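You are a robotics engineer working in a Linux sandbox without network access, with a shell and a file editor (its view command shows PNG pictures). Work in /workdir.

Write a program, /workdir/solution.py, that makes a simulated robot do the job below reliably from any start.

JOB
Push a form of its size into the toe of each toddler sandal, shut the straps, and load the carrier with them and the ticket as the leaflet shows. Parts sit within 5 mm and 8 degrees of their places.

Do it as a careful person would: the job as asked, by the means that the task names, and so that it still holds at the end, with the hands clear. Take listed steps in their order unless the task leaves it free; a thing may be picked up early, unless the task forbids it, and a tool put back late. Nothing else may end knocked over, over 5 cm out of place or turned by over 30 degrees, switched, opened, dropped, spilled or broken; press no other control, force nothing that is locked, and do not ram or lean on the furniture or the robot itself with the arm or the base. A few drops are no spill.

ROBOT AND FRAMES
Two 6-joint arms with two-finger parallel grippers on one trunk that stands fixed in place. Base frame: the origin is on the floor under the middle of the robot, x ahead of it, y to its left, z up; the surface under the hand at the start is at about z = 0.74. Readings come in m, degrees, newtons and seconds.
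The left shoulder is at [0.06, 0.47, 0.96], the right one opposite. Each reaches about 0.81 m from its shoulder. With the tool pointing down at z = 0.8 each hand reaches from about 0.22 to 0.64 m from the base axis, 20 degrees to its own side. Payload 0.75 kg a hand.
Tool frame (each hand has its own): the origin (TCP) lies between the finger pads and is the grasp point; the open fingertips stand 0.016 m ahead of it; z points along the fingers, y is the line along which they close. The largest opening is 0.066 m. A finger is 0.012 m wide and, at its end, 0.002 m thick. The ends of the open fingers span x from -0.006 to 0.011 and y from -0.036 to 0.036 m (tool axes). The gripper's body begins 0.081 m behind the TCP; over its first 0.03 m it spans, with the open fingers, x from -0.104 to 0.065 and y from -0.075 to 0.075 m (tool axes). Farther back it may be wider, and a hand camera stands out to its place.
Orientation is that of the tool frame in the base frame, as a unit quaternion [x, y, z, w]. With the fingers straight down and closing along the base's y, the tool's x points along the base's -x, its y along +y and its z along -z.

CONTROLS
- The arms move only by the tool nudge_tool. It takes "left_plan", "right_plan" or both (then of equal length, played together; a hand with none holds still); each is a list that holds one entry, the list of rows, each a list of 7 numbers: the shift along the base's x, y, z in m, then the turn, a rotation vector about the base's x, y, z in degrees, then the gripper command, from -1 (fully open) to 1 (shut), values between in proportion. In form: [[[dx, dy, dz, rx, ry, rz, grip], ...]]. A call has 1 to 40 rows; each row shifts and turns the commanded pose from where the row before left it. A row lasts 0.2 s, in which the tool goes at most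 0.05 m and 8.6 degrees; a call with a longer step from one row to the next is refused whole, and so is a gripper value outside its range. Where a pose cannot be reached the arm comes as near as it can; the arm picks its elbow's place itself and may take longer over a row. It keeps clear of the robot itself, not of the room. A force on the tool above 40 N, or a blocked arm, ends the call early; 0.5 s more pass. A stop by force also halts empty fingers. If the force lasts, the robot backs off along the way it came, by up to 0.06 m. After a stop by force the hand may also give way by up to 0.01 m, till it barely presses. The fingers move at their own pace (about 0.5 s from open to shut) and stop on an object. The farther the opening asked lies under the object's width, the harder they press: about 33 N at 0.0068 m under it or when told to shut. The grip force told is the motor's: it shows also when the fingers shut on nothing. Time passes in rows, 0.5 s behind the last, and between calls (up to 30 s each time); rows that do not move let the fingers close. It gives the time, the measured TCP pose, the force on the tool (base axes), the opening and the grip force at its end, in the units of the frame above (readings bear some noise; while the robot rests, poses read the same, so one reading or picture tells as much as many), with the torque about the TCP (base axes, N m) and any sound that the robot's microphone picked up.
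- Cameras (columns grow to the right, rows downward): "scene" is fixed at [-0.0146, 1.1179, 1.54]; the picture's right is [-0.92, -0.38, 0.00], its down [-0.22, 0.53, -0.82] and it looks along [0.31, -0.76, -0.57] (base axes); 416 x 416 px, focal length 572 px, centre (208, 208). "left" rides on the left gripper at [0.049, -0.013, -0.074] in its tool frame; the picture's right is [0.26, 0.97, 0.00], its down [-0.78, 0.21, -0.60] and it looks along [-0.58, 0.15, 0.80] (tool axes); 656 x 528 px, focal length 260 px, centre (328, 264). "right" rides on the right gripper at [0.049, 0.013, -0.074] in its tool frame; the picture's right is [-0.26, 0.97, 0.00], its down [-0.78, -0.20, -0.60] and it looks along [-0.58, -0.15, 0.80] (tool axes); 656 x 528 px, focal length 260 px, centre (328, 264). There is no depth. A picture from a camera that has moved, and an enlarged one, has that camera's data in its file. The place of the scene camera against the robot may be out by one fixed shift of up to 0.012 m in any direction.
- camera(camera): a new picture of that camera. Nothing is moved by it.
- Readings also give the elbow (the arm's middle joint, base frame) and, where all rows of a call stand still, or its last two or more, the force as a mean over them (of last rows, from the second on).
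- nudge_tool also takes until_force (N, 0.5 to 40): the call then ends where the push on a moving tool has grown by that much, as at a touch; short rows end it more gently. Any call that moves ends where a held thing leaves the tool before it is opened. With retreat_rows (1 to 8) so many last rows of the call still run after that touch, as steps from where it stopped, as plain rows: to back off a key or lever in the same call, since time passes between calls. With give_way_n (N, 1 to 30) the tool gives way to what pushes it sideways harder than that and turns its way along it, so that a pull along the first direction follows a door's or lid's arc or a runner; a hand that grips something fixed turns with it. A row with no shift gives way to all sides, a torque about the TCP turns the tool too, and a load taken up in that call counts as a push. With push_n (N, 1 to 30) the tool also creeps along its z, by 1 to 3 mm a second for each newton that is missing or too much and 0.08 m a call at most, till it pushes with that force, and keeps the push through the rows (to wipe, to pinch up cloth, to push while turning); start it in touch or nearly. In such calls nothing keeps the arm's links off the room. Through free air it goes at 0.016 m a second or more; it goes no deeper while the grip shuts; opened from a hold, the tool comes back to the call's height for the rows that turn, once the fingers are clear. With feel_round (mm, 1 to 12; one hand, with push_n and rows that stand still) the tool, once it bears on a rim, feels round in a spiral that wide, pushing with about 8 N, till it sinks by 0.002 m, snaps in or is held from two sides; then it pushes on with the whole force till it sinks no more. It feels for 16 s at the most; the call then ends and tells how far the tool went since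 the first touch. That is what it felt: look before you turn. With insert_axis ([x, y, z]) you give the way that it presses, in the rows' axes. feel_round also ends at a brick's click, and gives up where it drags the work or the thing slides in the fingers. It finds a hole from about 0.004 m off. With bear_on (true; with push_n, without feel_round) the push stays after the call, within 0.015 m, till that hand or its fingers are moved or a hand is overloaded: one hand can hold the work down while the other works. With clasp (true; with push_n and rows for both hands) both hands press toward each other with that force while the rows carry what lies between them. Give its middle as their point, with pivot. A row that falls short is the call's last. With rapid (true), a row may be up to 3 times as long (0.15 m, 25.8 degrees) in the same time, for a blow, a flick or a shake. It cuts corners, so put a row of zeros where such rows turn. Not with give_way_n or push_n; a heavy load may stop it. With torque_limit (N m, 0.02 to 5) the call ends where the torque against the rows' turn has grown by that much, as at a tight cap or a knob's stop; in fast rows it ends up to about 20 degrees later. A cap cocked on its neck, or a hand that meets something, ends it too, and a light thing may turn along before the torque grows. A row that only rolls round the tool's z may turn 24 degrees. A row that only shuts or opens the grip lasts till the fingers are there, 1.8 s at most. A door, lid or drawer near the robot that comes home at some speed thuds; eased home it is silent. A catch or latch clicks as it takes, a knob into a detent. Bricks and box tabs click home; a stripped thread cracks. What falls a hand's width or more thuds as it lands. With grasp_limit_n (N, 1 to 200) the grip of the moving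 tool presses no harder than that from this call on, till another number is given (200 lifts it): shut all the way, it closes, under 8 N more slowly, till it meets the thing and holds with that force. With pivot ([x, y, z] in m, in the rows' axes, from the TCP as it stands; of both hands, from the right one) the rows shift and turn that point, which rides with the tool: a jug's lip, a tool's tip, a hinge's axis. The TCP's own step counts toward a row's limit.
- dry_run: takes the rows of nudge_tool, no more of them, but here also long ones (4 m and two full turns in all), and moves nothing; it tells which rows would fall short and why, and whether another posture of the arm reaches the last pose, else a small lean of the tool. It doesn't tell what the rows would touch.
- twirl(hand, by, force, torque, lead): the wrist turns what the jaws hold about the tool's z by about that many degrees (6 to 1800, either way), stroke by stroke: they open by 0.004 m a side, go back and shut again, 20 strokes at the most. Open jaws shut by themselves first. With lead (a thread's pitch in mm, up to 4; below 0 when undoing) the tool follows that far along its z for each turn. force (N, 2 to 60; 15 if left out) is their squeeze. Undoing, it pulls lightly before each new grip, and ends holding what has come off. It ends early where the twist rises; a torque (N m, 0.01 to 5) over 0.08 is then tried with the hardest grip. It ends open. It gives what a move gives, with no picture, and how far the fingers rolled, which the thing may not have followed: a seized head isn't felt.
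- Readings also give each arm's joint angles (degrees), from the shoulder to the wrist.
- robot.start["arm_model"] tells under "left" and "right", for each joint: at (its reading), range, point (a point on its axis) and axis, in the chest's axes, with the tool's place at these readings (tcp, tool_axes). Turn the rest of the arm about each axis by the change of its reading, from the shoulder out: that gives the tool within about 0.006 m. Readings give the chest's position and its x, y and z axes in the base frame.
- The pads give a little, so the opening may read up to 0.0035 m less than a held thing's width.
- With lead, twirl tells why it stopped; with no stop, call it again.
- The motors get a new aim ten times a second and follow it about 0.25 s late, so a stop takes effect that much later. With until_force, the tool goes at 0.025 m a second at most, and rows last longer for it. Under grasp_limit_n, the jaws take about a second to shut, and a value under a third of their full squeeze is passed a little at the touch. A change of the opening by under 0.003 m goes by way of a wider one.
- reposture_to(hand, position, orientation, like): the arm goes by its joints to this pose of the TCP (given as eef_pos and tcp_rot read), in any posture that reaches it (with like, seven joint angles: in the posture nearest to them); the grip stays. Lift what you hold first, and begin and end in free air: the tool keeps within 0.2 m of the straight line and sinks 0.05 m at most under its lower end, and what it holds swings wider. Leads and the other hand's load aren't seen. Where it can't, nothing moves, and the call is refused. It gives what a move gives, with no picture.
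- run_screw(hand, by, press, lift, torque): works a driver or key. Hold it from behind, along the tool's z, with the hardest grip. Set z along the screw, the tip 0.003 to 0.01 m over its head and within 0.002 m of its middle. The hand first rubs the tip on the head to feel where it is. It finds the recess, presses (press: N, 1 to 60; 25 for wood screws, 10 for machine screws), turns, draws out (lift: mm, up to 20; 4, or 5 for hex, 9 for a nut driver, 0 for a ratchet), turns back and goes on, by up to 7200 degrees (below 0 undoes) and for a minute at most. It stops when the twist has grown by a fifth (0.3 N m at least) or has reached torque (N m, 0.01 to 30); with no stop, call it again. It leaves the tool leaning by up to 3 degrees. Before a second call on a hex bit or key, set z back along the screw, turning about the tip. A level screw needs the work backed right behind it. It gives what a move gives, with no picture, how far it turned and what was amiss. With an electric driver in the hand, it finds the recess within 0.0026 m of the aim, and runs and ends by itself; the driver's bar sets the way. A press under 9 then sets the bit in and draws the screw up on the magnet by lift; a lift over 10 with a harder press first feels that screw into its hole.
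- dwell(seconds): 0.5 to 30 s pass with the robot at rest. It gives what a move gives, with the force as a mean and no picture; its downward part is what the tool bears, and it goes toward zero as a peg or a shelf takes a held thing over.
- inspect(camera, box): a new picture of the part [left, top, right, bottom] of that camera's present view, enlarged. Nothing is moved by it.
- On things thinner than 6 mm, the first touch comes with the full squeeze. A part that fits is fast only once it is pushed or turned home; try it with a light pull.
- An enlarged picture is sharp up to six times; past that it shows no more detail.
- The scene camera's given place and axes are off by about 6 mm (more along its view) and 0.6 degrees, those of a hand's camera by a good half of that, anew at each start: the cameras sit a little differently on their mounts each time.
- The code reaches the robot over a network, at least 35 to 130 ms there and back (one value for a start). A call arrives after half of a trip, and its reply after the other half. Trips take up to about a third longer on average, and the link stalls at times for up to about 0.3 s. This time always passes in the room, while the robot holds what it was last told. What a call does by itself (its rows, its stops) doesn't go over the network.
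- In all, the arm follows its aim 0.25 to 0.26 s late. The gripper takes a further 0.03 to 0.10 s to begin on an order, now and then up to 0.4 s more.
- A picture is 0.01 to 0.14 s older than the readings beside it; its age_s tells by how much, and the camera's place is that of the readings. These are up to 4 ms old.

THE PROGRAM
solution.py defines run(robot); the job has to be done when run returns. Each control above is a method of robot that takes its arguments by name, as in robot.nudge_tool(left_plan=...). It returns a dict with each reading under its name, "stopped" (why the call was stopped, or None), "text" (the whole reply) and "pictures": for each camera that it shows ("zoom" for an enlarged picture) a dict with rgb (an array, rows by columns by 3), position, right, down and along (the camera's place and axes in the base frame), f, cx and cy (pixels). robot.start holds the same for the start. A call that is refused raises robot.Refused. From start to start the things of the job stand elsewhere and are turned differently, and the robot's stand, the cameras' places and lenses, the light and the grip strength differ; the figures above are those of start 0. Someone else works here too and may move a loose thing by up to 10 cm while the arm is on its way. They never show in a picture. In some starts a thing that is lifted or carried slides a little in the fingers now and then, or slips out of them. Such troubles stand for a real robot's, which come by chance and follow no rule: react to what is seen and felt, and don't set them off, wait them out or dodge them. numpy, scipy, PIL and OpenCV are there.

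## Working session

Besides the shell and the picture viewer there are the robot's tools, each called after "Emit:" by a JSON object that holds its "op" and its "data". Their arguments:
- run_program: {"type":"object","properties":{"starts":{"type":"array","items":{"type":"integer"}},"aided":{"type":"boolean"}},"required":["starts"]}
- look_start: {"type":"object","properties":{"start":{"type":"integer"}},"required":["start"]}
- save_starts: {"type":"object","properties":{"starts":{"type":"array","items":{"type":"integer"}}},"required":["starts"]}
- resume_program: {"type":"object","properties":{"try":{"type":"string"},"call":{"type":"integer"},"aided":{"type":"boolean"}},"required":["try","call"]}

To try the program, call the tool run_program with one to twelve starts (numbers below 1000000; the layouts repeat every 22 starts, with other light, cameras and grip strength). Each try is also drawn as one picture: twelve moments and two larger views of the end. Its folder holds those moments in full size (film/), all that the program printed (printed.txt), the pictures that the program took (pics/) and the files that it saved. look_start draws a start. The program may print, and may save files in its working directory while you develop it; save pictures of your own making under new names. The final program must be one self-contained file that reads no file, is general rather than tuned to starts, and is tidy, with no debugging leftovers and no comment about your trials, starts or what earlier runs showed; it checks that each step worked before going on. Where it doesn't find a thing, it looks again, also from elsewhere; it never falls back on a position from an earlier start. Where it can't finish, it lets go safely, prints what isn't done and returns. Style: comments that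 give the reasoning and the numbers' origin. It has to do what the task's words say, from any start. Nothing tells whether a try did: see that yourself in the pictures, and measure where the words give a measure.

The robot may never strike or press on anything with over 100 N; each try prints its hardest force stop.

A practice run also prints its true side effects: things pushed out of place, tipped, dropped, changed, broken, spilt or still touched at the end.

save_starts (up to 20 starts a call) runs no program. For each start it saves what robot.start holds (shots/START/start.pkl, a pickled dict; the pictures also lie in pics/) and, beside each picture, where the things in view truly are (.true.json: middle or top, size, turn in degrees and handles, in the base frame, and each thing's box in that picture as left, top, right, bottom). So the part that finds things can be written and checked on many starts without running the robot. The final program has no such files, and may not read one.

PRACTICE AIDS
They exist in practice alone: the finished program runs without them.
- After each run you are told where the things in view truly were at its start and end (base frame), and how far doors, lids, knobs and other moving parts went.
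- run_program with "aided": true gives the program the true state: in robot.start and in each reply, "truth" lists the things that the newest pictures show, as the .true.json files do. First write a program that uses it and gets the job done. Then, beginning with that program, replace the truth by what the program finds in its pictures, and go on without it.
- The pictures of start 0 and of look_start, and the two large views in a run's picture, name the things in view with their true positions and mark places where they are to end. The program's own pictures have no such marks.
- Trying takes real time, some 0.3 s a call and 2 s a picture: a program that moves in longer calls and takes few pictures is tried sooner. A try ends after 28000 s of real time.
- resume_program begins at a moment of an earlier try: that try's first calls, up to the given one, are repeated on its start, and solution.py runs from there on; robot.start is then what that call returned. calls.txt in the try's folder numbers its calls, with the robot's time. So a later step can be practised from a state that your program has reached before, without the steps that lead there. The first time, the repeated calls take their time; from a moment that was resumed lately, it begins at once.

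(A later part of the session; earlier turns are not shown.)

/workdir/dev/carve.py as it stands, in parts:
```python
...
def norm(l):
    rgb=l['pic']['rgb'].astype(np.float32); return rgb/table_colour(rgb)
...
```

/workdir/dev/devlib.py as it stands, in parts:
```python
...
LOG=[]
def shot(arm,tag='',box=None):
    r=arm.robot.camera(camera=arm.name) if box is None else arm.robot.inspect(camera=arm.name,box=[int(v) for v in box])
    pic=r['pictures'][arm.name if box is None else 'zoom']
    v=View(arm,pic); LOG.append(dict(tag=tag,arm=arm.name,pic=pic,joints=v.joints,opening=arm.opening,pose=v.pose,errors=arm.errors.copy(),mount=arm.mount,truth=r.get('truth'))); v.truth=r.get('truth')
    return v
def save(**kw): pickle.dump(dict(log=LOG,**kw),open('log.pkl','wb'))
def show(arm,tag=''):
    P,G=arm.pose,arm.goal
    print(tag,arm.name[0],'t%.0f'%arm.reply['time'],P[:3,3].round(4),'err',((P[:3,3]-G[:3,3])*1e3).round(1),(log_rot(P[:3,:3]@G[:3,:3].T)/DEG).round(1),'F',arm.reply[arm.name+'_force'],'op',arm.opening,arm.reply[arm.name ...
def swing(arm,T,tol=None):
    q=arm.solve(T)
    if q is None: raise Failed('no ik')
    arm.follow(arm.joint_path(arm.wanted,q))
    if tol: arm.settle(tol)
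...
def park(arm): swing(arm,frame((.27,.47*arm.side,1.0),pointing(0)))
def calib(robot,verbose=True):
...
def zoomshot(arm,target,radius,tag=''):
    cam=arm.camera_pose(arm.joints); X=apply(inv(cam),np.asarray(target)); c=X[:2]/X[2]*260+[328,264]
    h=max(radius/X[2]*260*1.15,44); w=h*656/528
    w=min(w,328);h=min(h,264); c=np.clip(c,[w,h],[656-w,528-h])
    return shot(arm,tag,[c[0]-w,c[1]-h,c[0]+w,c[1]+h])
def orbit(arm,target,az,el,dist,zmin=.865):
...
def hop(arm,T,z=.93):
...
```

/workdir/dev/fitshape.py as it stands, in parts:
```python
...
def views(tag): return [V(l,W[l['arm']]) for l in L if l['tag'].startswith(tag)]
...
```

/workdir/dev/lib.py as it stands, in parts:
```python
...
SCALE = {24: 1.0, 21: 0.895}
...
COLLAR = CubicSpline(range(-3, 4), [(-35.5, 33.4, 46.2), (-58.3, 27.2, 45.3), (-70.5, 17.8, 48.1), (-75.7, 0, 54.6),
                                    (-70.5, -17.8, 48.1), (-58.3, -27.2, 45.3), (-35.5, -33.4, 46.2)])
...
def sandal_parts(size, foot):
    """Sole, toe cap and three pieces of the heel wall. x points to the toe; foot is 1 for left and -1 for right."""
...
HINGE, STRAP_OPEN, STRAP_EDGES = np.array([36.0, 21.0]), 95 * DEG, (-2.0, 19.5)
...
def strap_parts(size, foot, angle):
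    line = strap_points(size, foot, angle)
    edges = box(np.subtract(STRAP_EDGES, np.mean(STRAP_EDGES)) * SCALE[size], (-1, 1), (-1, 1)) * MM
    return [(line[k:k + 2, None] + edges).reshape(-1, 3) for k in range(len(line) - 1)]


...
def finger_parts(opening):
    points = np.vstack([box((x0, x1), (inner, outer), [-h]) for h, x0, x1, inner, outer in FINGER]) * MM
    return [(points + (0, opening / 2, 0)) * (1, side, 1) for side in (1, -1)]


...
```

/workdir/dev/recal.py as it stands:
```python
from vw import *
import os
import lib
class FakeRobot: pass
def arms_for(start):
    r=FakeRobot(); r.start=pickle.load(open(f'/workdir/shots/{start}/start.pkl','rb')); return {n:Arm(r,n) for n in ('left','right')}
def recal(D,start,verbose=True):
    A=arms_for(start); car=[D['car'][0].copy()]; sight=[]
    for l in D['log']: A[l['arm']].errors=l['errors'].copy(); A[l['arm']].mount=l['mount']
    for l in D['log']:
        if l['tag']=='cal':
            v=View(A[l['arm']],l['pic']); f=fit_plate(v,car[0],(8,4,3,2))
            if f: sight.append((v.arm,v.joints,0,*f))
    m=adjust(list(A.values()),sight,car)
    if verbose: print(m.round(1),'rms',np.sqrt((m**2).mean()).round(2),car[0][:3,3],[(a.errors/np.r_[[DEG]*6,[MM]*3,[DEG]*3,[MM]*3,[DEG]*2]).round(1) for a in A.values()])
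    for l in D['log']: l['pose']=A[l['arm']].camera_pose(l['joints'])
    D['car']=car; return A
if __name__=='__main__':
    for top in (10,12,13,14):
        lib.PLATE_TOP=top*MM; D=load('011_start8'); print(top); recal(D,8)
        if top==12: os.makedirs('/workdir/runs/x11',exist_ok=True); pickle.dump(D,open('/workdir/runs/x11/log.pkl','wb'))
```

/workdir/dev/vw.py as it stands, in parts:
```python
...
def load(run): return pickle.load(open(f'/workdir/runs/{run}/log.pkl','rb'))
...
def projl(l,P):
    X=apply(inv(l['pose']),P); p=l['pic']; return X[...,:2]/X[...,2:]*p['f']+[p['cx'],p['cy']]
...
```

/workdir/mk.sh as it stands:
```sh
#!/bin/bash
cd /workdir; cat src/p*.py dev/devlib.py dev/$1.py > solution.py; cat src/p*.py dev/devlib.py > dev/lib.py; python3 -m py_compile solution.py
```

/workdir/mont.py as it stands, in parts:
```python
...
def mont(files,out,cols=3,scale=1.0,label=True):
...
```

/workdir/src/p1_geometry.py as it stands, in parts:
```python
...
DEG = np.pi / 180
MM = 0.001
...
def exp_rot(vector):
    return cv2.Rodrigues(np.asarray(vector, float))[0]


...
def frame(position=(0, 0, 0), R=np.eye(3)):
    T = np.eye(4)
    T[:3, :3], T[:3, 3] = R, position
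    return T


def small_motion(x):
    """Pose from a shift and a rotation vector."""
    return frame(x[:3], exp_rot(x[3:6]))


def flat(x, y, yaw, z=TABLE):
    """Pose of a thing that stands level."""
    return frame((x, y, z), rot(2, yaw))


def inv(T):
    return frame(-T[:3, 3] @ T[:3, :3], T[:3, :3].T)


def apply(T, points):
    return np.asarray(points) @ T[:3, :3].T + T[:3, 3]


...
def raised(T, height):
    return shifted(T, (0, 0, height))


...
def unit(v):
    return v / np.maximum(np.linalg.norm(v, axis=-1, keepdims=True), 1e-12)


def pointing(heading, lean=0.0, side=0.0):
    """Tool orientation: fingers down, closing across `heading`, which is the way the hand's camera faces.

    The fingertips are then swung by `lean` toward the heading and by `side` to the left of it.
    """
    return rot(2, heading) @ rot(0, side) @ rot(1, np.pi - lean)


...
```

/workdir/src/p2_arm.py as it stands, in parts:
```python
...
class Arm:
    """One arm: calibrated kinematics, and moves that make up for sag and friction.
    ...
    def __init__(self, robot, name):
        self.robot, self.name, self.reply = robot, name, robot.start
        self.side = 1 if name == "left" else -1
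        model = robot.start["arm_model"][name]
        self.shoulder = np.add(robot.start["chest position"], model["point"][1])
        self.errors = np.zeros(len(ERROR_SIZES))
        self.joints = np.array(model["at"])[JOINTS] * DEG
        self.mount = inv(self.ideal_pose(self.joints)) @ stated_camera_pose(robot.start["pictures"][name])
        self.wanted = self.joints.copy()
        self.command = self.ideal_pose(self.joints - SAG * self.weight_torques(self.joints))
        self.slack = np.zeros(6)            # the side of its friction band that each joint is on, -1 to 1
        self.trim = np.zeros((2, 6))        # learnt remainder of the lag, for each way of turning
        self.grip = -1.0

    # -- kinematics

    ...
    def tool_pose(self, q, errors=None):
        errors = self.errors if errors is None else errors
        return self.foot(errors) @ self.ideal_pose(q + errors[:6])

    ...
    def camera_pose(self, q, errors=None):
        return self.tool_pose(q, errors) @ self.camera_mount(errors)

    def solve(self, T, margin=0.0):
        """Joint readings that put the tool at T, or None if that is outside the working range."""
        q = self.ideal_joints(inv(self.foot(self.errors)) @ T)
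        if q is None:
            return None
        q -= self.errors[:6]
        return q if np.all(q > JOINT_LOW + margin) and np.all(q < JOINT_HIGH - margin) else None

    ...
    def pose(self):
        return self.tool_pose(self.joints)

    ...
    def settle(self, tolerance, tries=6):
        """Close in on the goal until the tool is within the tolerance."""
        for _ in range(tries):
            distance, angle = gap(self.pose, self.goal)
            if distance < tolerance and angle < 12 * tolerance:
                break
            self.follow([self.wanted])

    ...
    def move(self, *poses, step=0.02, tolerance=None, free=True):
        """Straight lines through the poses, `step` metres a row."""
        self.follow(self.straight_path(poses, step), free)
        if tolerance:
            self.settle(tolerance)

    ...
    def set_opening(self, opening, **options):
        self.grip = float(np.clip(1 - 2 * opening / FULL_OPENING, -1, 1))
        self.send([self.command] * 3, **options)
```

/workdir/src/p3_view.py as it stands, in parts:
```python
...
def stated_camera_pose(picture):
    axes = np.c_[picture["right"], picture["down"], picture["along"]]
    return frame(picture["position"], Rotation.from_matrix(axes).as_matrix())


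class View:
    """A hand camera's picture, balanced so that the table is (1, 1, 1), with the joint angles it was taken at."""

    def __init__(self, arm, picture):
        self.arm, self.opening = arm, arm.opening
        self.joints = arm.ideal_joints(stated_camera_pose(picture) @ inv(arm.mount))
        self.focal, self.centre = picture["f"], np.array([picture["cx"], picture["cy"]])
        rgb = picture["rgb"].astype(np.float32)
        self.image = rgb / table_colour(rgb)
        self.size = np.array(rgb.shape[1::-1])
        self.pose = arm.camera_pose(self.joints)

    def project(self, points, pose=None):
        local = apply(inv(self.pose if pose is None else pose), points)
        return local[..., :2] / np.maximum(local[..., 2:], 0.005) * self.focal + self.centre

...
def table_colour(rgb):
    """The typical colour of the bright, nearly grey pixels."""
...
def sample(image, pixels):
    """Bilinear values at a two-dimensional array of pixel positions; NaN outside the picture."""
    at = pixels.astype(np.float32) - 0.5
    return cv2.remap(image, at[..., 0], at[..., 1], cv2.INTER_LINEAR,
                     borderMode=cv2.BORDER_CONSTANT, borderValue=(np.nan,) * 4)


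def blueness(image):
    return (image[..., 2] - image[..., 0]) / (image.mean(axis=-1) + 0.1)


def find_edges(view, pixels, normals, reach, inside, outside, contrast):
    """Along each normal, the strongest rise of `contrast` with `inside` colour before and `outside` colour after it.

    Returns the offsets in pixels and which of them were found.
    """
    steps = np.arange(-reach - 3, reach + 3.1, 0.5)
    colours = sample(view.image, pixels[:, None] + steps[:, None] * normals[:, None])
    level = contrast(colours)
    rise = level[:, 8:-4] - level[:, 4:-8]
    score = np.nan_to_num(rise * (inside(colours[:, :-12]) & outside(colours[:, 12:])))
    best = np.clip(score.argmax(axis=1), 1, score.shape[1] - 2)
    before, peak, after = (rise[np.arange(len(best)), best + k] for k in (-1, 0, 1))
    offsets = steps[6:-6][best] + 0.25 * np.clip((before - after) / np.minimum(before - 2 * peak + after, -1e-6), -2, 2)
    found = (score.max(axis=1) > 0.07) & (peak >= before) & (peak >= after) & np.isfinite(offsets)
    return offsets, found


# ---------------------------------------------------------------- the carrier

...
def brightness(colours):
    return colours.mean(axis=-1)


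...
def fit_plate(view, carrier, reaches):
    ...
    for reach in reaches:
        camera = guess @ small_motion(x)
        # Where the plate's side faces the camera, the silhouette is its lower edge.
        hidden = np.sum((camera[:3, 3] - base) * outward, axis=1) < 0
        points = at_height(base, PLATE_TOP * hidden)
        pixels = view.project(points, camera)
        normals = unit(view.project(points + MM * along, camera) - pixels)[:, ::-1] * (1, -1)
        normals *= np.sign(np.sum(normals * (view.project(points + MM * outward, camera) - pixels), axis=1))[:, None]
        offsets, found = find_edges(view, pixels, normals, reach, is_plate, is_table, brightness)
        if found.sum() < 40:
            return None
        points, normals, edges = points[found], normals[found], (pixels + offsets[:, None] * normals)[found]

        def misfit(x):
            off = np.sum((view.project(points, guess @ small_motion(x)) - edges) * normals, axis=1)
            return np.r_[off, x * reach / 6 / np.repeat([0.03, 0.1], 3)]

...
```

View /workdir/tmp/m.png

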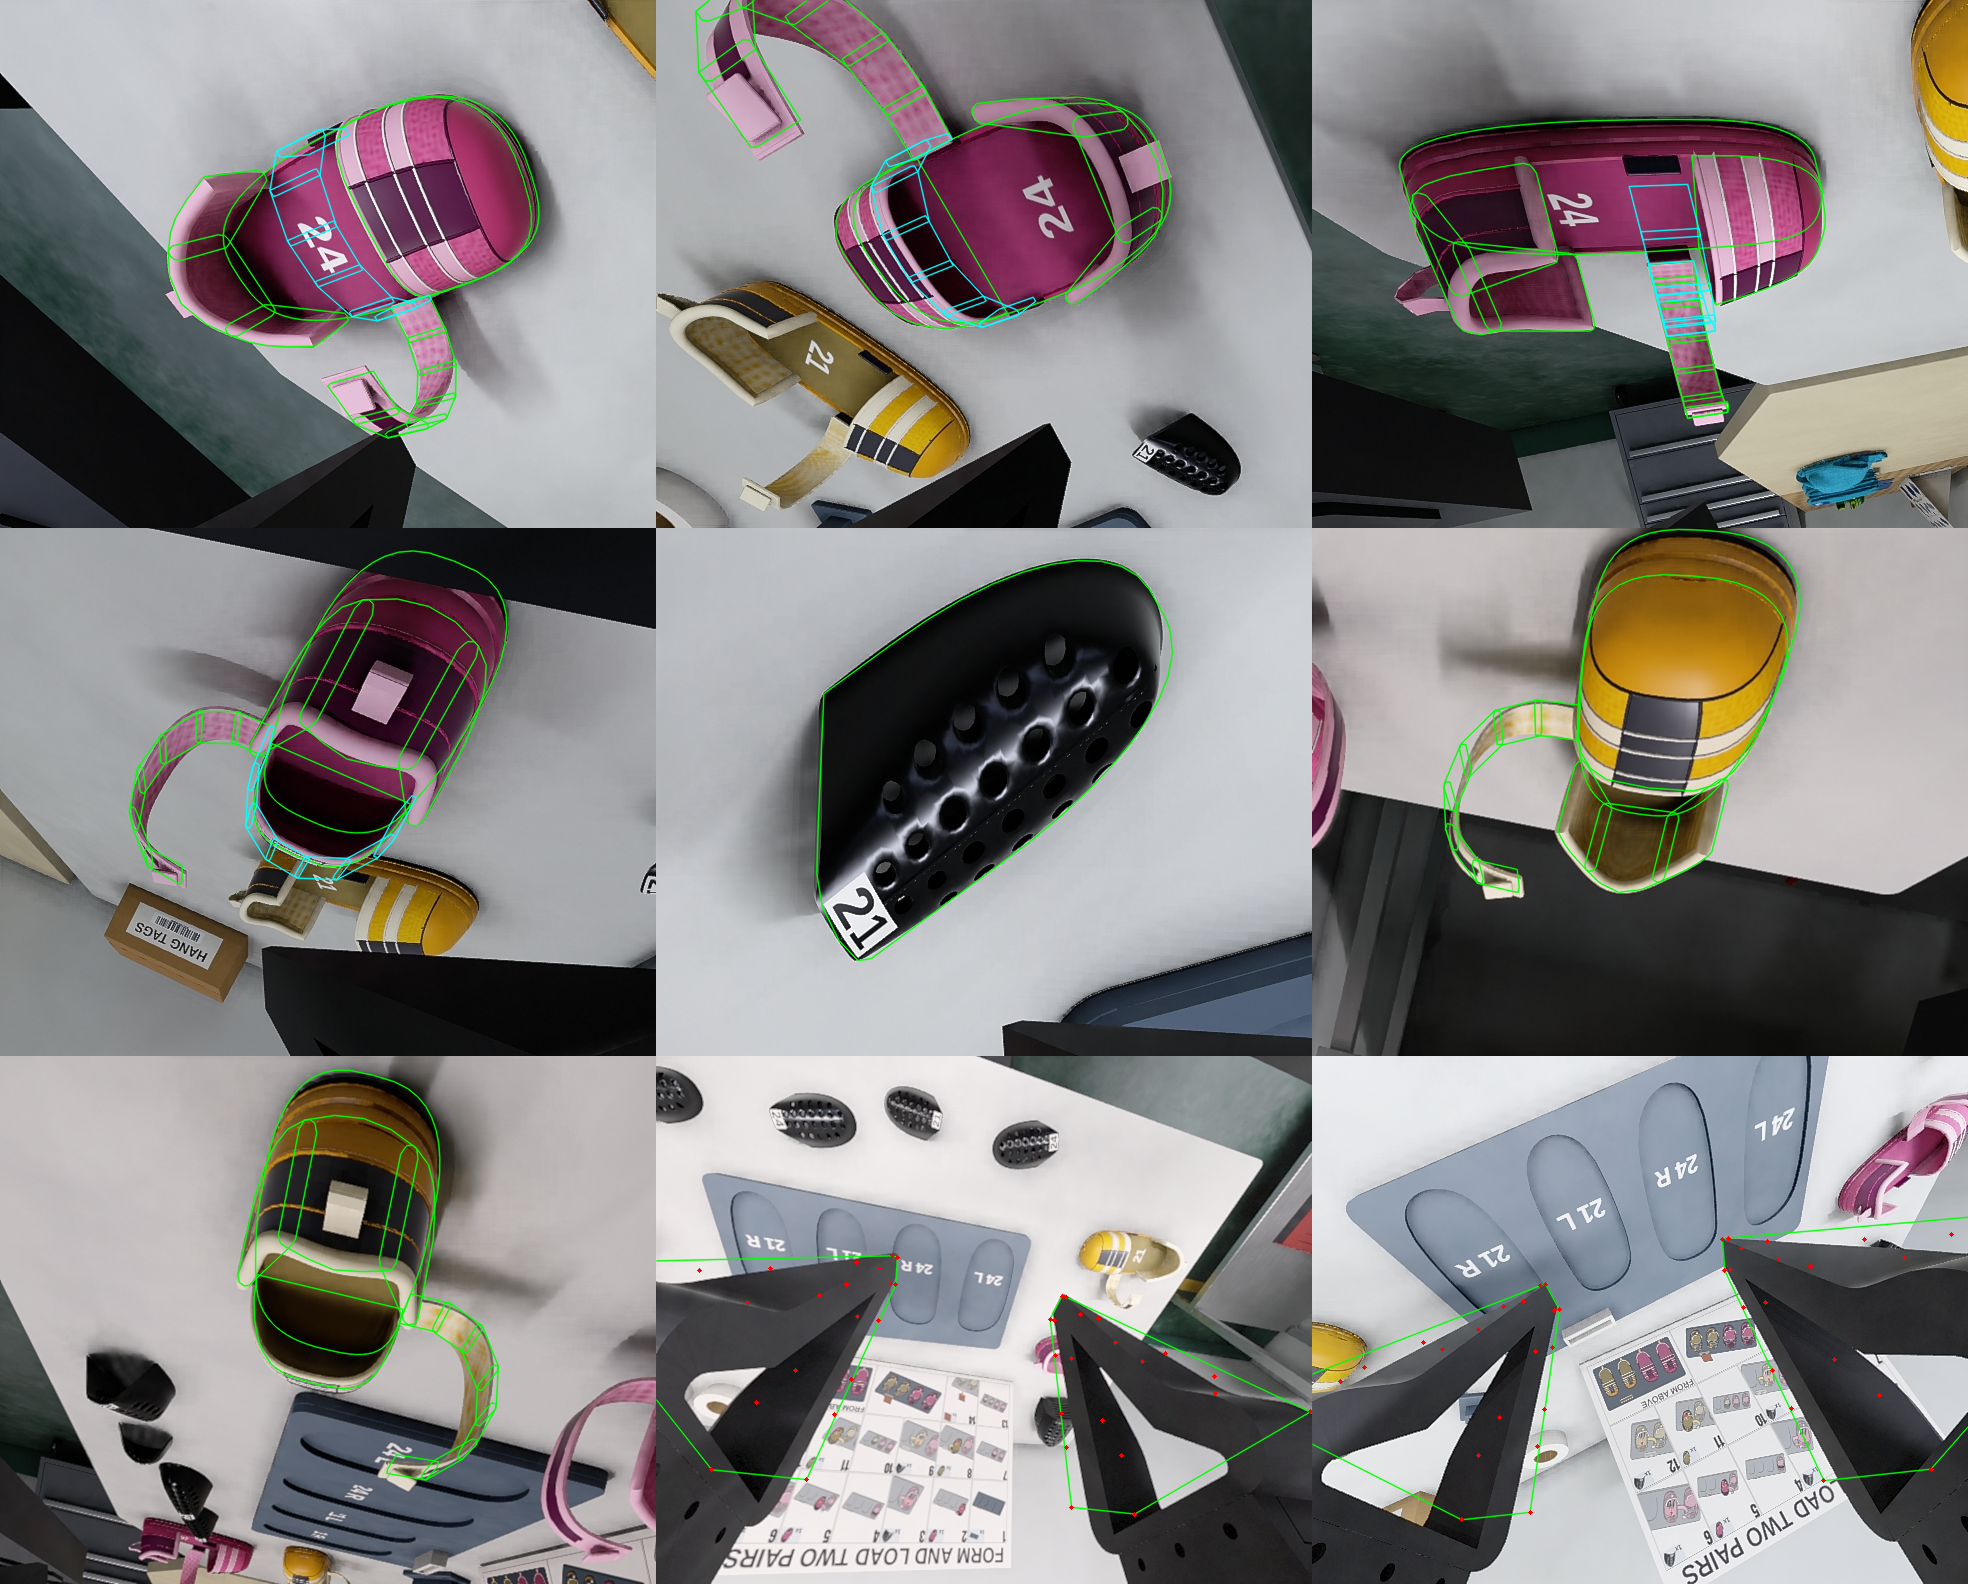

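```bash
cd /workdir && python3 - <<'E'
import re
s=open('src/p3_view.py').read()
a=s.index('def find_edges'); b=s.index('# ---------------------------------------------------------------- the carrier')
s=s[:a]+'''def find_edges(view, pixels, normals, reach, inside, outside):
    """Along each normal, the strongest change of colour with `inside` colour before and `outside` colour after it.

    Returns the offsets in pixels and which of them were found.
    """
    steps = np.arange(-round(reach) - 3.5, round(reach) + 3.6, 0.5)
    colours = sample(view.image, pixels[:, None] + steps[:, None] * normals[:, None])
    change = colours[:, 9:-5] - colours[:, 5:-9]
    # Changes of hue count more than those of brightness, which shadows cause too.
    strength = np.sqrt(np.sum(change ** 2, axis=-1) + 12 * np.var(change, axis=-1))
    score = np.nan_to_num(strength * (inside(colours[:, :-14]) & outside(colours[:, 14:])))
    best = np.clip(score.argmax(axis=1), 1, score.shape[1] - 2)
    before, peak, after = (strength[np.arange(len(best)), best + k] for k in (-1, 0, 1))
    offsets = steps[7:-7][best] + 0.25 * np.clip((before - after) / np.minimum(before - 2 * peak + after, -1e-6), -2, 2)
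    found = (score.max(axis=1) > 0.1) & (peak >= before) & (peak >= after) & np.isfinite(offsets)
    return offsets, found


'''+s[b:]
s=s.replace("is_plate, is_table, brightness)","is_plate, is_table)")
s=s.replace('''        self.pose = arm.camera_pose(self.joints)

''','''        self.pose = arm.camera_pose(self.joints)
        self.tool = arm.tool_pose(self.joints)

''')
open('src/p3_view.py','w').write(s)
E
cat > src/p5_fit.py <<'E'


# ---------------------------------------------------------------- fitting outlines

def hull_of(view, points):
    return cv2.convexHull(view.project(points).astype(np.float32))[:, 0]


def covered(view, parts, grow=0):
    """Mask of the pixels that convex parts (given in the table's frame) cover."""
    mask = np.zeros(view.size[::-1], np.uint8)
    for part in parts:
        hull = np.round(hull_of(view, part).clip(-2e4, 2e4) - 0.5).astype(np.int32)
        cv2.fillConvexPoly(mask, hull, 1)
        if grow:
            cv2.polylines(mask, [hull], True, 1, 2 * grow)
    return mask


def lookup(mask, pixels, beyond=1):
    """The mask's values at the pixels, and `beyond` outside the picture."""
    at = np.floor(pixels).astype(int)
    inside = np.all((at >= 0) & (at < mask.shape[::-1]), axis=1)
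    values = np.full(len(at), beyond, mask.dtype)
    values[inside] = mask[at[inside, 1], at[inside, 0]]
    return values


def finger_mask(view):
    pieces = [apply(view.tool, finger[k:k + 8]) for finger in finger_parts(view.opening) for k in range(0, 20, 4)]
    return covered(view, pieces, grow=int(view.focal / 80))


def outline(view, parts, spacing):
    """Points on the silhouette of a union of convex parts, their pixels and the outward normals."""
    points, normals = [], []
    for part in parts:
        pixels = view.project(part).astype(np.float32)
        corners = cv2.convexHull(pixels, returnPoints=False)[:, 0]
        following = np.roll(corners, -1)
        sides = pixels[following] - pixels[corners]
        ends = np.r_[0, np.cumsum(np.linalg.norm(sides, axis=1))]
        at = np.arange(spacing / 2, min(ends[-1], 3000 * spacing), spacing)
        k = np.searchsorted(ends, at) - 1
        share = ((at - ends[k]) / (ends[k + 1] - ends[k]))[:, None]
        points.append((1 - share) * part[corners[k]] + share * part[following[k]])
        normals.append(unit(sides[k])[:, ::-1] * (1, -1))
    points, normals = np.vstack(points), np.vstack(normals)
    pixels = view.project(points)
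    free = lookup(covered(view, parts), pixels + 3 * normals) == 0
    return points[free], pixels[free], normals[free]


ON_TABLE = np.array([0.03, 0.03, 1e-5, 1e-5, 1e-5, 0.5])


def fit_outline(views, parts, pose, colours, reaches, freedom=ON_TABLE, about=None, hiding=()):
    """Move a shape until its silhouette lies on the edges in the views.

    colours: tests for the thing's colour and its background's. reaches: how far (mm) to search in each round.
    freedom: how far the thing may be off along and round the axes of the frame `about` (its own by default).
    hiding: convex parts of other things that may cover it.
    Returns the pose, the share of the visible outline that fits, and that outline's length.
    """
    about = pose if about is None else about
    masks = [view.fingers | covered(view, hiding, grow=int(view.focal / 100)) for view in views]
    x = np.zeros(6)
    for reach in reaches:
        motion = about @ small_motion(x) @ inv(about)
        placed = [apply(motion @ pose, part) for part in parts]
        rows, visible = [], 0
        for view, mask in zip(views, masks):
            pixel = np.linalg.norm(view.pose[:3, 3] - (motion @ pose)[:3, 3]) / view.focal
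            points, pixels, normals = outline(view, placed, max(2 * MM / pixel, 2))
            seen = lookup(mask, pixels) == 0
            if not seen.any():
                continue
            visible += seen.sum()
            points, pixels, normals = points[seen], pixels[seen], normals[seen]
            offsets, found = find_edges(view, pixels, normals, max(reach * MM / pixel, 1.5), *colours)
            # An edge and the camera span a plane, in which the shape's point should lie.
            edges = (pixels + offsets[:, None] * normals - view.centre)[found] / view.focal
            planes = unit(np.c_[normals[found], -np.sum(edges * normals[found], axis=1)]) @ view.pose[:3, :3].T
            noise = np.hypot(0.4 * MM, 0.4 * pixel)       # the shapes' error, and the edges'
            rows.append(np.c_[apply(inv(motion @ about), points[found]), planes @ about[:3, :3],
                              planes @ (view.pose[:3, 3] - about[:3, 3]), np.full(len(planes), noise)])
        rows = np.vstack(rows + [np.zeros((0, 8))])
        if len(rows) < 8:
            return pose, 0.0, 0.0
        points, planes, levels, noise = rows[:, :3], rows[:, 3:6], rows[:, 6], rows[:, 7]
        for _ in range(5):
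            turned = points @ exp_rot(x[3:]).T
            misfit = np.sum((turned + x[:3]) * planes, axis=1) - levels
            # Neighbouring points err alike, so that about ten of them count as one.
            weights = 0.1 / (noise ** 2 + (0.15 * reach * MM) ** 2) / (1 + (misfit / (noise + 0.15 * reach * MM)) ** 2)
            slopes = np.c_[planes, np.cross(turned, planes)]
            x = x - np.linalg.solve(slopes.T * weights @ slopes + np.diag(freedom ** -2.0),
                                    slopes.T @ (weights * misfit) + x / freedom ** 2)
    share = np.sum(np.abs(misfit) < 2.5 * noise) / visible
    return about @ small_motion(x) @ inv(about) @ pose, share, visible * 2 * MM


def pinkness(colours):
    return (colours[..., 0] - colours[..., 1]) / (brightness(colours) + 0.1)


def is_pink(colours):
    return (pinkness(colours) > 0.08) & (colours[..., 2] > colours[..., 1])


def is_yellow(colours):
    return (blueness(colours) < -0.08) & (colours[..., 1] - colours[..., 2] > 0.6 * (colours[..., 0] - colours[..., 1]))


def is_dark(colours):
    return brightness(colours) < 0.36


def is_ground(colours):
    """Table or plate, out of deep shadow."""
    return (brightness(colours) > 0.3) & (pinkness(colours) < 0.06) & (blueness(colours) > -0.06)


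SANDAL_COLOUR = {24: is_pink, 21: is_yellow}
E
python3 - <<'E'
s=open('/workdir/src/p3_view.py').read()
s=s.replace('''        self.tool = arm.tool_pose(self.joints)
''','''        self.tool = arm.tool_pose(self.joints)
        self.fingers = finger_mask(self)
''')
s=s.replace("self.image = rgb / table_colour(rgb)","if wide:\n            arm.whites.append(table_colour(rgb))\n        self.image = rgb / np.median(arm.whites, axis=0).astype(np.float32)")
s=s.replace("def __init__(self, arm, picture):","def __init__(self, arm, picture, wide):")
open('/workdir/src/p3_view.py','w').write(s)
s=open('/workdir/src/p2_arm.py').read()
s=s.replace("        self.grip = -1.0\n","        self.grip = -1.0\n        self.whites = []                    # the table's colour in this hand's pictures\n")
open('/workdir/src/p2_arm.py','w').write(s)
s=open('/workdir/dev/devlib.py').read()
s=s.replace("v=View(arm,pic);","v=View(arm,pic,tag=='cal');")
s+='''
def cached_calib(robot,start):
    import os
    f=f'/workdir/tmp/cal{start}.pkl'
    if os.path.exists(f):
        arms=[Arm(robot,'left'),Arm(robot,'right')]; E,car=pickle.load(open(f,'rb'))
        for a,(e,w) in zip(arms,E): a.errors=e; a.whites=w; park(a)
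        return arms,car
    arms,sight,car=calib(robot,True); pickle.dump(([(a.errors,a.whites) for a in arms],car),open('cal.pkl','wb')); return arms,car
def ps(T): return '(%.1f %.1f %.1f | y%.1f p%.1f r%.1f)'%(*(T[:3,3]*1e3),*Rotation.from_matrix(T[:3,:3]).as_euler('ZYX',degrees=True))
def mark(T,parts): LOG[-1].setdefault('ov',[]).extend([apply(T,p) for p in parts])
def scene(robot,box,tag='scene'):
    r=robot.inspect(camera='scene',box=box); LOG.append(dict(tag=tag,arm='scene',pic=r['pictures']['zoom'],pose=stated_camera_pose(r['pictures']['zoom'])))
def scene_at(robot,P,rad,tag='scene'):
    p=robot.start['pictures']['scene']; X=apply(inv(stated_camera_pose(p)),np.asarray(P)); c=X[:2]/X[2]*p['f']+[p['cx'],p['cy']]; h=rad/X[2]*p['f']
    scene(robot,[int(v) for v in (c[0]-h,c[1]-h,c[0]+h,c[1]+h)],tag)
def pos(x,y,z): return np.array([x,y,z])*MM
'''
open('/workdir/dev/devlib.py','w').write(s)
s=open('/workdir/dev/recal.py').read()
s=s.replace("l['pic']); f=","l['pic'],True); f=")
open('/workdir/dev/recal.py','w').write(s)
E
cat > dev/sh.py <<'E'
from vw import *
import glob
def lastrun(): return sorted(glob.glob('/workdir/runs/[0-9]*'))[-1].split('/')[-1]
def draw(l,g=1):
    im=(255*(l['pic']['rgb'][...,::-1]/255)**g).astype(np.uint8)
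    for P in l.get('ov',[]): cv2.polylines(im,[(cv2.convexHull(projl(l,P).astype(np.float32)).clip(-3000,3000)*16-8).astype(np.int32)],True,(0,255,0),1,cv2.LINE_AA,4)
    if l['arm']=='scene': im=cv2.resize(im,(528,528)); im=np.pad(im,((0,0),(0,128),(0,0)))
    cv2.putText(im,l['tag'],(5,22),0,.8,(0,255,255),2); return im
if __name__=='__main__':
    run=lastrun() if sys.argv[1]=='-' else sys.argv[1]
    L=load(run)['log']; S=[l for l in L if (any(l['tag'].startswith(t) for t in sys.argv[4:]) if sys.argv[4:] else l['tag']!='cal')]
    mont([draw(l,.8) for l in S],'/workdir/tmp/m.png',int(sys.argv[2]),float(sys.argv[3])); print(run,len(S))
E
cat > dev/e5.py <<'E'
def locate(arm,parts,T,colours,rad,tag,hid=lambda T:[]):
    v=zoomshot(arm,apply(T,pos(0,0,20)),rad,tag); T2,sh,ln=fit_outline([v],parts,T,colours,(10,5,3,2),hiding=hid(T)); mark(T2,parts); print(tag,ps(T),ps(T2),round(sh,2),ln); return T2
def wall_grasp(size,side,lean,back=False,x=-2.6,depth=19):
    p=COLLAR(side*x)*SCALE[size]; t=COLLAR(side*x,1)*-side; hd=np.arctan2(t[1],t[0])+(np.pi if back else 0)
    R=pointing(hd,lean); return frame(p*MM-[0,0,(depth-3)*MM]-16*MM*R[:,2],R)
def run(robot):
  try:
    arms,car=cached_calib(robot,8); L,R=arms; C=car[0]
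    size,foot=21,1; parts=sandal_parts(size,foot); col=(SANDAL_COLOUR[size],is_ground)
    S=flat(.529,-.352,107*DEG)@frame(pos(7,0,0)); hid=lambda T:[apply(T,p) for p in strap_parts(size,foot,STRAP_OPEN)]
    hop(R,orbit(R,S[:3,3],180*DEG,70*DEG,.27)); S=locate(R,parts,S,col,.09,'s1',hid)
    pocket=C@frame(pos(-20.2,-58,6))
    for side in (1,-1):
        for lean in range(0,60,10):
            G=wall_grasp(size,side,lean*DEG); print(side,lean,R.solve(S@G) is not None,R.solve(pocket@G) is not None,R.solve(raised(pocket@G,.07)) is not None)
    G=wall_grasp(size,-1,20*DEG)
    R.set_opening(.026)
    hop(R,raised(S@G,.08)); v=shot(R,'pre'); S2,sh,ln=fit_outline([v],parts,S,col,(6,3,2),hiding=hid(S)); mark(S2,parts); print('pre',ps(S2),sh,ln)
    R.move(raised(S@G,.02)); R.settle(.001); R.move(S@G,step=.006,tolerance=.0008); show(R,'at')
    def inhand(tag,T):
        v=shot(R,tag); T2,sh,ln=fit_outline([v],parts,T,col,(8,5,3,2),freedom=np.r_[[.004]*3,[.1]*3],about=v.tool,hiding=hid(T)); mark(T2,parts); print(tag,'rel',ps(inv(T)@T2),'abs',ps(T2),round(sh,2),ln); return inv(T2)@v.tool
    inhand('open',S)
    R.set_opening(0); show(R,'shut'); R.set_opening(0); show(R,'shut'); G1=inhand('shut',S)
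    R.move(raised(S@G,.1),step=.015); show(R,'up'); G2=inhand('up',R.pose@inv(G1)); scene_at(robot,R.pose[:3,3],.15)
    swing(R,raised(pocket@G2,.07)); show(R,'over'); G3=inhand('over',R.pose@inv(G2))
    R.move(raised(pocket@G3,.012),step=.012,tolerance=.0008); show(R,'low'); G4=inhand('low',R.pose@inv(G3)); print('pocket',ps(pocket))
    hop(L,orbit(L,pocket[:3,3],120*DEG,35*DEG,.33)); zoomshot(L,apply(pocket,pos(0,0,20)),.1,'other')
    R.move(raised(pocket@G4,.011),tolerance=.0008)
    R.move(raised(pocket@G4,-.002),step=.004,free=False); show(R,'down'); inhand('down',R.pose@inv(G4)); zoomshot(L,apply(pocket,pos(0,0,20)),.1,'other')
    R.set_opening(.024); show(R,'open'); R.move(raised(R.goal,.1),step=.015)
    v=zoomshot(L,apply(pocket,pos(0,0,20)),.1,'other'); T2,sh,ln=fit_outline([v],parts,pocket,col,(8,5,3,2),freedom=np.r_[[.004]*3,[.1]*3],hiding=hid(pocket)); mark(T2,parts); print('seated',ps(inv(C)@T2),sh,ln)
    inhand('after',pocket)
  finally: save()
E
./mk.sh e5
```

```text
(no output)
```

Emit:
{"op": "run_program", "data": {"starts": [8]}}

```text
start 8: the program ran to its end; ended at 165 s after 70 calls; force stops 0; side effects: none; picture: runs/012_start8/film.png
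truly, at the start (base frame, m): sandal carrier middle [0.529, 0.026, 0.754], turned -88.0 degrees; pink left toddler sandal middle [0.36, -0.358, 0.77], turned -102.0 degrees; large toe form middle [0.312, 0.182, 0.757], turned -159.0 degrees; pink right toddler sandal middle [0.604, 0.385, 0.77], turned 19.0 degrees; large toe form middle [0.344, -0.052, 0.757], turned 15.0 degrees; yellow left toddler sandal middle [0.529, -0.352, 0.767], turned 17.0 degrees; small toe form middle [0.311, 0.048, 0.756], turned 176.0 degrees; yellow right toddler sandal middle [0.408, 0.395, 0.767], turned -174.0 degrees; small toe form middle [0.359, -0.205, 0.756], turned 21.0 degrees; lot ticket middle [0.689, -0.251, 0.785], turned -125.0 degrees; pink left toddler sandal strap middle [0.362, -0.424, 0.797], turned to 95.1 degrees (shut 0.0, open 125.0); yellow left toddler sandal strap middle [0.58, -0.322, 0.791], turned to 95.0 degrees (shut 0.0, open 125.0); yellow right toddler sandal strap middle [0.465, 0.387, 0.79], turned to 95.1 degrees (shut 0.0, open 125.0)
truly, at the end (base frame, m): sandal carrier middle [0.529, 0.026, 0.754], turned -88.0 degrees; pink left toddler sandal middle [0.36, -0.358, 0.77], turned -102.0 degrees; large toe form middle [0.312, 0.182, 0.757], turned -159.0 degrees; pink right toddler sandal middle [0.604, 0.385, 0.77], turned 19.0 degrees; large toe form middle [0.344, -0.052, 0.757], turned 15.0 degrees; yellow left toddler sandal middle [0.504, -0.032, 0.775], turned -87.0 degrees; small toe form middle [0.311, 0.048, 0.756], turned 176.0 degrees; yellow right toddler sandal middle [0.408, 0.395, 0.767], turned -174.0 degrees; small toe form middle [0.359, -0.205, 0.756], turned 21.0 degrees; lot ticket middle [0.689, -0.251, 0.785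], turned -125.0 degrees; yellow left toddler sandal strap middle [0.521, -0.089, 0.798], turned to 97.0 degrees (shut 0.0, open 125.0); yellow right toddler sandal strap middle [0.465, 0.387, 0.79], turned to 95.1 degrees (shut 0.0, open 125.0); pink right toddler sandal strap middle [0.539, 0.378, 0.796], turned to 95.1 degrees (shut 0.0, open 125.0); ticket stand middle [0.689, -0.251, 0.752], turned -125.0 degrees; leaflet middle [0.802, 0.081, 0.873], turned -93.0 degrees; wide shoe form middle [0.81, 0.421, 0.793], turned -84.0 degrees
truly, parts that move: pink left toddler sandal strap turns from 0 (shut) to 125 (open) degrees: 95.1 at the start, 95.1 to 95.1 on the way, 95.1 at the end; yellow left toddler sandal strap turns from 0 (shut) to 125 (open) degrees: 95 at the start, 95 to 97 on the way, 97 at the end; yellow right toddler sandal strap turns from 0 (shut) to 125 (open) degrees: 95.1 at the start, 95.1 to 95.1 on the way, 95.1 at the end; pink right toddler sandal strap turns from 0 (shut) to 125 (open) degrees: 95.1 at the start, 95.1 to 95.1 on the way, 95.1 at the end
ght [ 55.  40.  56. -12.  63. 148.] pre 1.0 0.16 [0.4 0.4 0.5 0.5 0.4 0.4 0.2 0.3 0.8 0.4 0.6]
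right [40. 44. 45.  3. 86. 10.] pre 0.4 0.09 [0.4 0.4 0.5 0.5 0.4 0.4 0.2 0.4 0.8 0.4 0.6 0.2]
[ 1.26  0.09  0.82 -3.93 -0.63  0.73 -2.92  0.87  2.68 -0.2  -0.04  0.02  0.17  2.95  2.13 -0.19 -0.33]
carrier [0.5278 0.026  0.74  ] 1.4841003397079071
s1 (527.0 -345.3 740.0 | y107.0 p0.0 r0.0) (526.6 -345.5 740.0 | y106.8 p0.0 r-0.0) 0.95 0.5720000000000001
1 0 True False False
1 10 True True True
1 20 True True True
1 30 True True True
1 40 True True True
1 50 True True True
-1 0 True True True
-1 10 True True True
-1 20 True True True
-1 30 True True True
-1 40 True True True
-1 50 True True True
pre (526.4 -346.0 740.0 | y107.0 p0.0 r0.0) 0.5510204081632653 0.392
at r t133 [ 0.5654 -0.3832  0.7807] err [ 0.1 -0.5  0.6] [-0.1  0.  -0.3] F [17.3, -0.3, -6.1] op 0.0259 0.0 []
open rel (0.4 0.6 1.9 | y-0.4 p-1.4 r0.6) abs (526.0 -345.3 741.9 | y106.5 p-1.4 r0.6) 0.64 0.32
shut r t135 [ 0.5653 -0.3829  0.781 ] err [-0.  -0.2  0.9] [-0.1 -0.  -0.3] F [16.3, 0.5, 0.8] op 0.0043 32.3 []
shut r t136 [ 0.5651 -0.3829  0.7811] err [-0.1 -0.2  1. ] [-0.1 -0.1 -0.3] F [14.3, 0.0, 0.2] op 0.0042 33.3 []
shut rel (-2.7 4.3 2.7 | y4.8 p0.1 r1.6) abs (523.3 -349.4 742.7 | y111.6 p0.1 r1.6) 0.69 0.28
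up r t138 [ 0.5654 -0.3826  0.8805] err [0.1 0.1 0.4] [0.1 0.2 0.1] F [0.9, 0.7, -7.2] op 0.0042 32.4 []
up rel (-1.6 1.2 -0.1 | y1.3 p1.6 r0.3) abs (522.2 -350.4 842.6 | y113.4 p1.5 r2.1) 0.74 0.28
over r t146 [ 0.4606 -0.0597  0.8517] err [-0.7 -0.5 -2.1] [-0.3  0.4 -0.1] F [-11.1, -15.7, -0.7] op 0.0042 33.1 []
over rel (0.6 0.0 -1.9 | y-0.5 p0.2 r-0.2) abs (508.8 -33.3 811.5 | y0.9 p0.7 r-0.5) 0.6 0.28800000000000003
low r t149 [ 0.4607 -0.0598  0.7978] err [ 0.1 -0.3  0.5] [ 0.3 -0.3 -0. ] F [13.9, 17.5, -5.3] op 0.0042 33.2 []
low rel (-0.7 -0.0 -0.6 | y0.1 p0.4 r0.0) abs (508.7 -32.7 758.3 | y1.5 p0.1 r0.3) 0.27 0.28400000000000003
pocket (509.1 -32.5 746.0 | y1.5 p0.0 r0.0)
down r t161 [ 0.462  -0.0588  0.7897] err [1.1 0.6 6.4] [-0.2 -0.2  0.2] F [-4.2, -4.1, 10.8] op 0.0042 33.3 []
down rel (0.0 -0.6 0.2 | y0.0 p-0.2 r-0.9) abs (510.3 -32.4 750.8 | y1.8 p-0.4 r-1.1) 0.25 0.28800000000000003
open r t163 [ 0.4615 -0.0599  0.784 ] err [ 0.6 -0.5  0.7] [-0.4 -0.1  0.4] F [-2.2, -1.7, 4.0] op 0.0243 0.0 []
seated (-19.4 -58.7 7.9 | y2.8 p-1.1 r0.4) 0.2787456445993031 0.5740000000000001
after rel (-1.0 1.3 2.7 | y2.0 p-0.6 r0.1) abs (508.1 -31.3 748.7 | y3.5 p-0.6 r0.1) 0.5 0.484
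```

```bash
cd /workdir/dev && cp ../runs/012_start8/cal.pkl ../tmp/cal8.pkl; python3 sh.py - 3 1; ls -la ../runs/012_start8; head -12 ../runs/012_start8/printed.txt
```

```text
012_start8 13
total 26364
drwxr-xr-x  4 agent agent     4096 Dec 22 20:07 .
drwxr-xr-x 14 agent agent     4096 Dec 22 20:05 ..
-rw-r--r--  1 agent agent     1169 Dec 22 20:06 cal.pkl
-rw-r--r--  1 agent agent     1405 Jan  1  1970 calls.txt
drwxr-xr-x  2 agent agent     4096 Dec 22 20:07 film
-rw-r--r--  1 agent agent  1185226 Jan  1  1970 film.png
-rw-r--r--  1 agent agent 25733458 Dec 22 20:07 log.pkl
drwxr-xr-x  2 agent agent     4096 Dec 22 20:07 pics
-rw-r--r--  1 agent agent     3206 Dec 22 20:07 printed.txt
-rw-r--r--  1 agent agent    41312 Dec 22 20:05 solution.py
left [37. 29. 75. 17. 56. 34.] pre 3.0 0.43 [0.2 0.1]
left [ 40.  35.  61.   6.  68. -51.] pre 5.9 0.08 [0.3 0.3 0.3]
left [  53.   29.   77.  -19.   53. -126.] pre 1.1 0.11 [0.5 0.3 0.4 0.3]
left [ 50.  30.  74. -10.  52. 145.] pre 0.7 0.04 [0.4 0.4 0.4 0.5 0.3]
left [40. 48. 38.  4. 89. 10.] pre 0.5 0.1 [0.4 0.3 0.5 0.5 0.4 0.4]
[ 0.01  0.04  0.21 -4.79  0.2  -0.67  4.67  1.26 -0.62 -0.   -0.09  0.    0.    0.    0.02  0.38 -0.18]
right [43. 35. 63. 12. 61. 43.] pre 1.4 0.17 [0.4 0.4 0.5 0.5 0.4 0.4 0.2 0.1]
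right [ 44.  45.  42.   4.  79. -46.] pre 4.3 0.34 [0.4 0.4 0.5 0.5 0.4 0.4 0.1 0.2 0.3]
right [  56.   40.   56.  -20.   64. -127.] pre 1.1 0.28 [0.4 0.4 0.5 0.5 0.4 0.4 0.1 0.3 0.6 0.5]
right [ 55.  40.  56. -12.  63. 148.] pre 1.0 0.16 [0.4 0.4 0.5 0.5 0.4 0.4 0.2 0.3 0.8 0.4 0.6]
right [40. 44. 45.  3. 86. 10.] pre 0.4 0.09 [0.4 0.4 0.5 0.5 0.4 0.4 0.2 0.4 0.8 0.4 0.6 0.2]
[ 1.26  0.09  0.82 -3.93 -0.63  0.73 -2.92  0.87  2.68 -0.2  -0.04  0.02  0.17  2.95  2.13 -0.19 -0.33]
```

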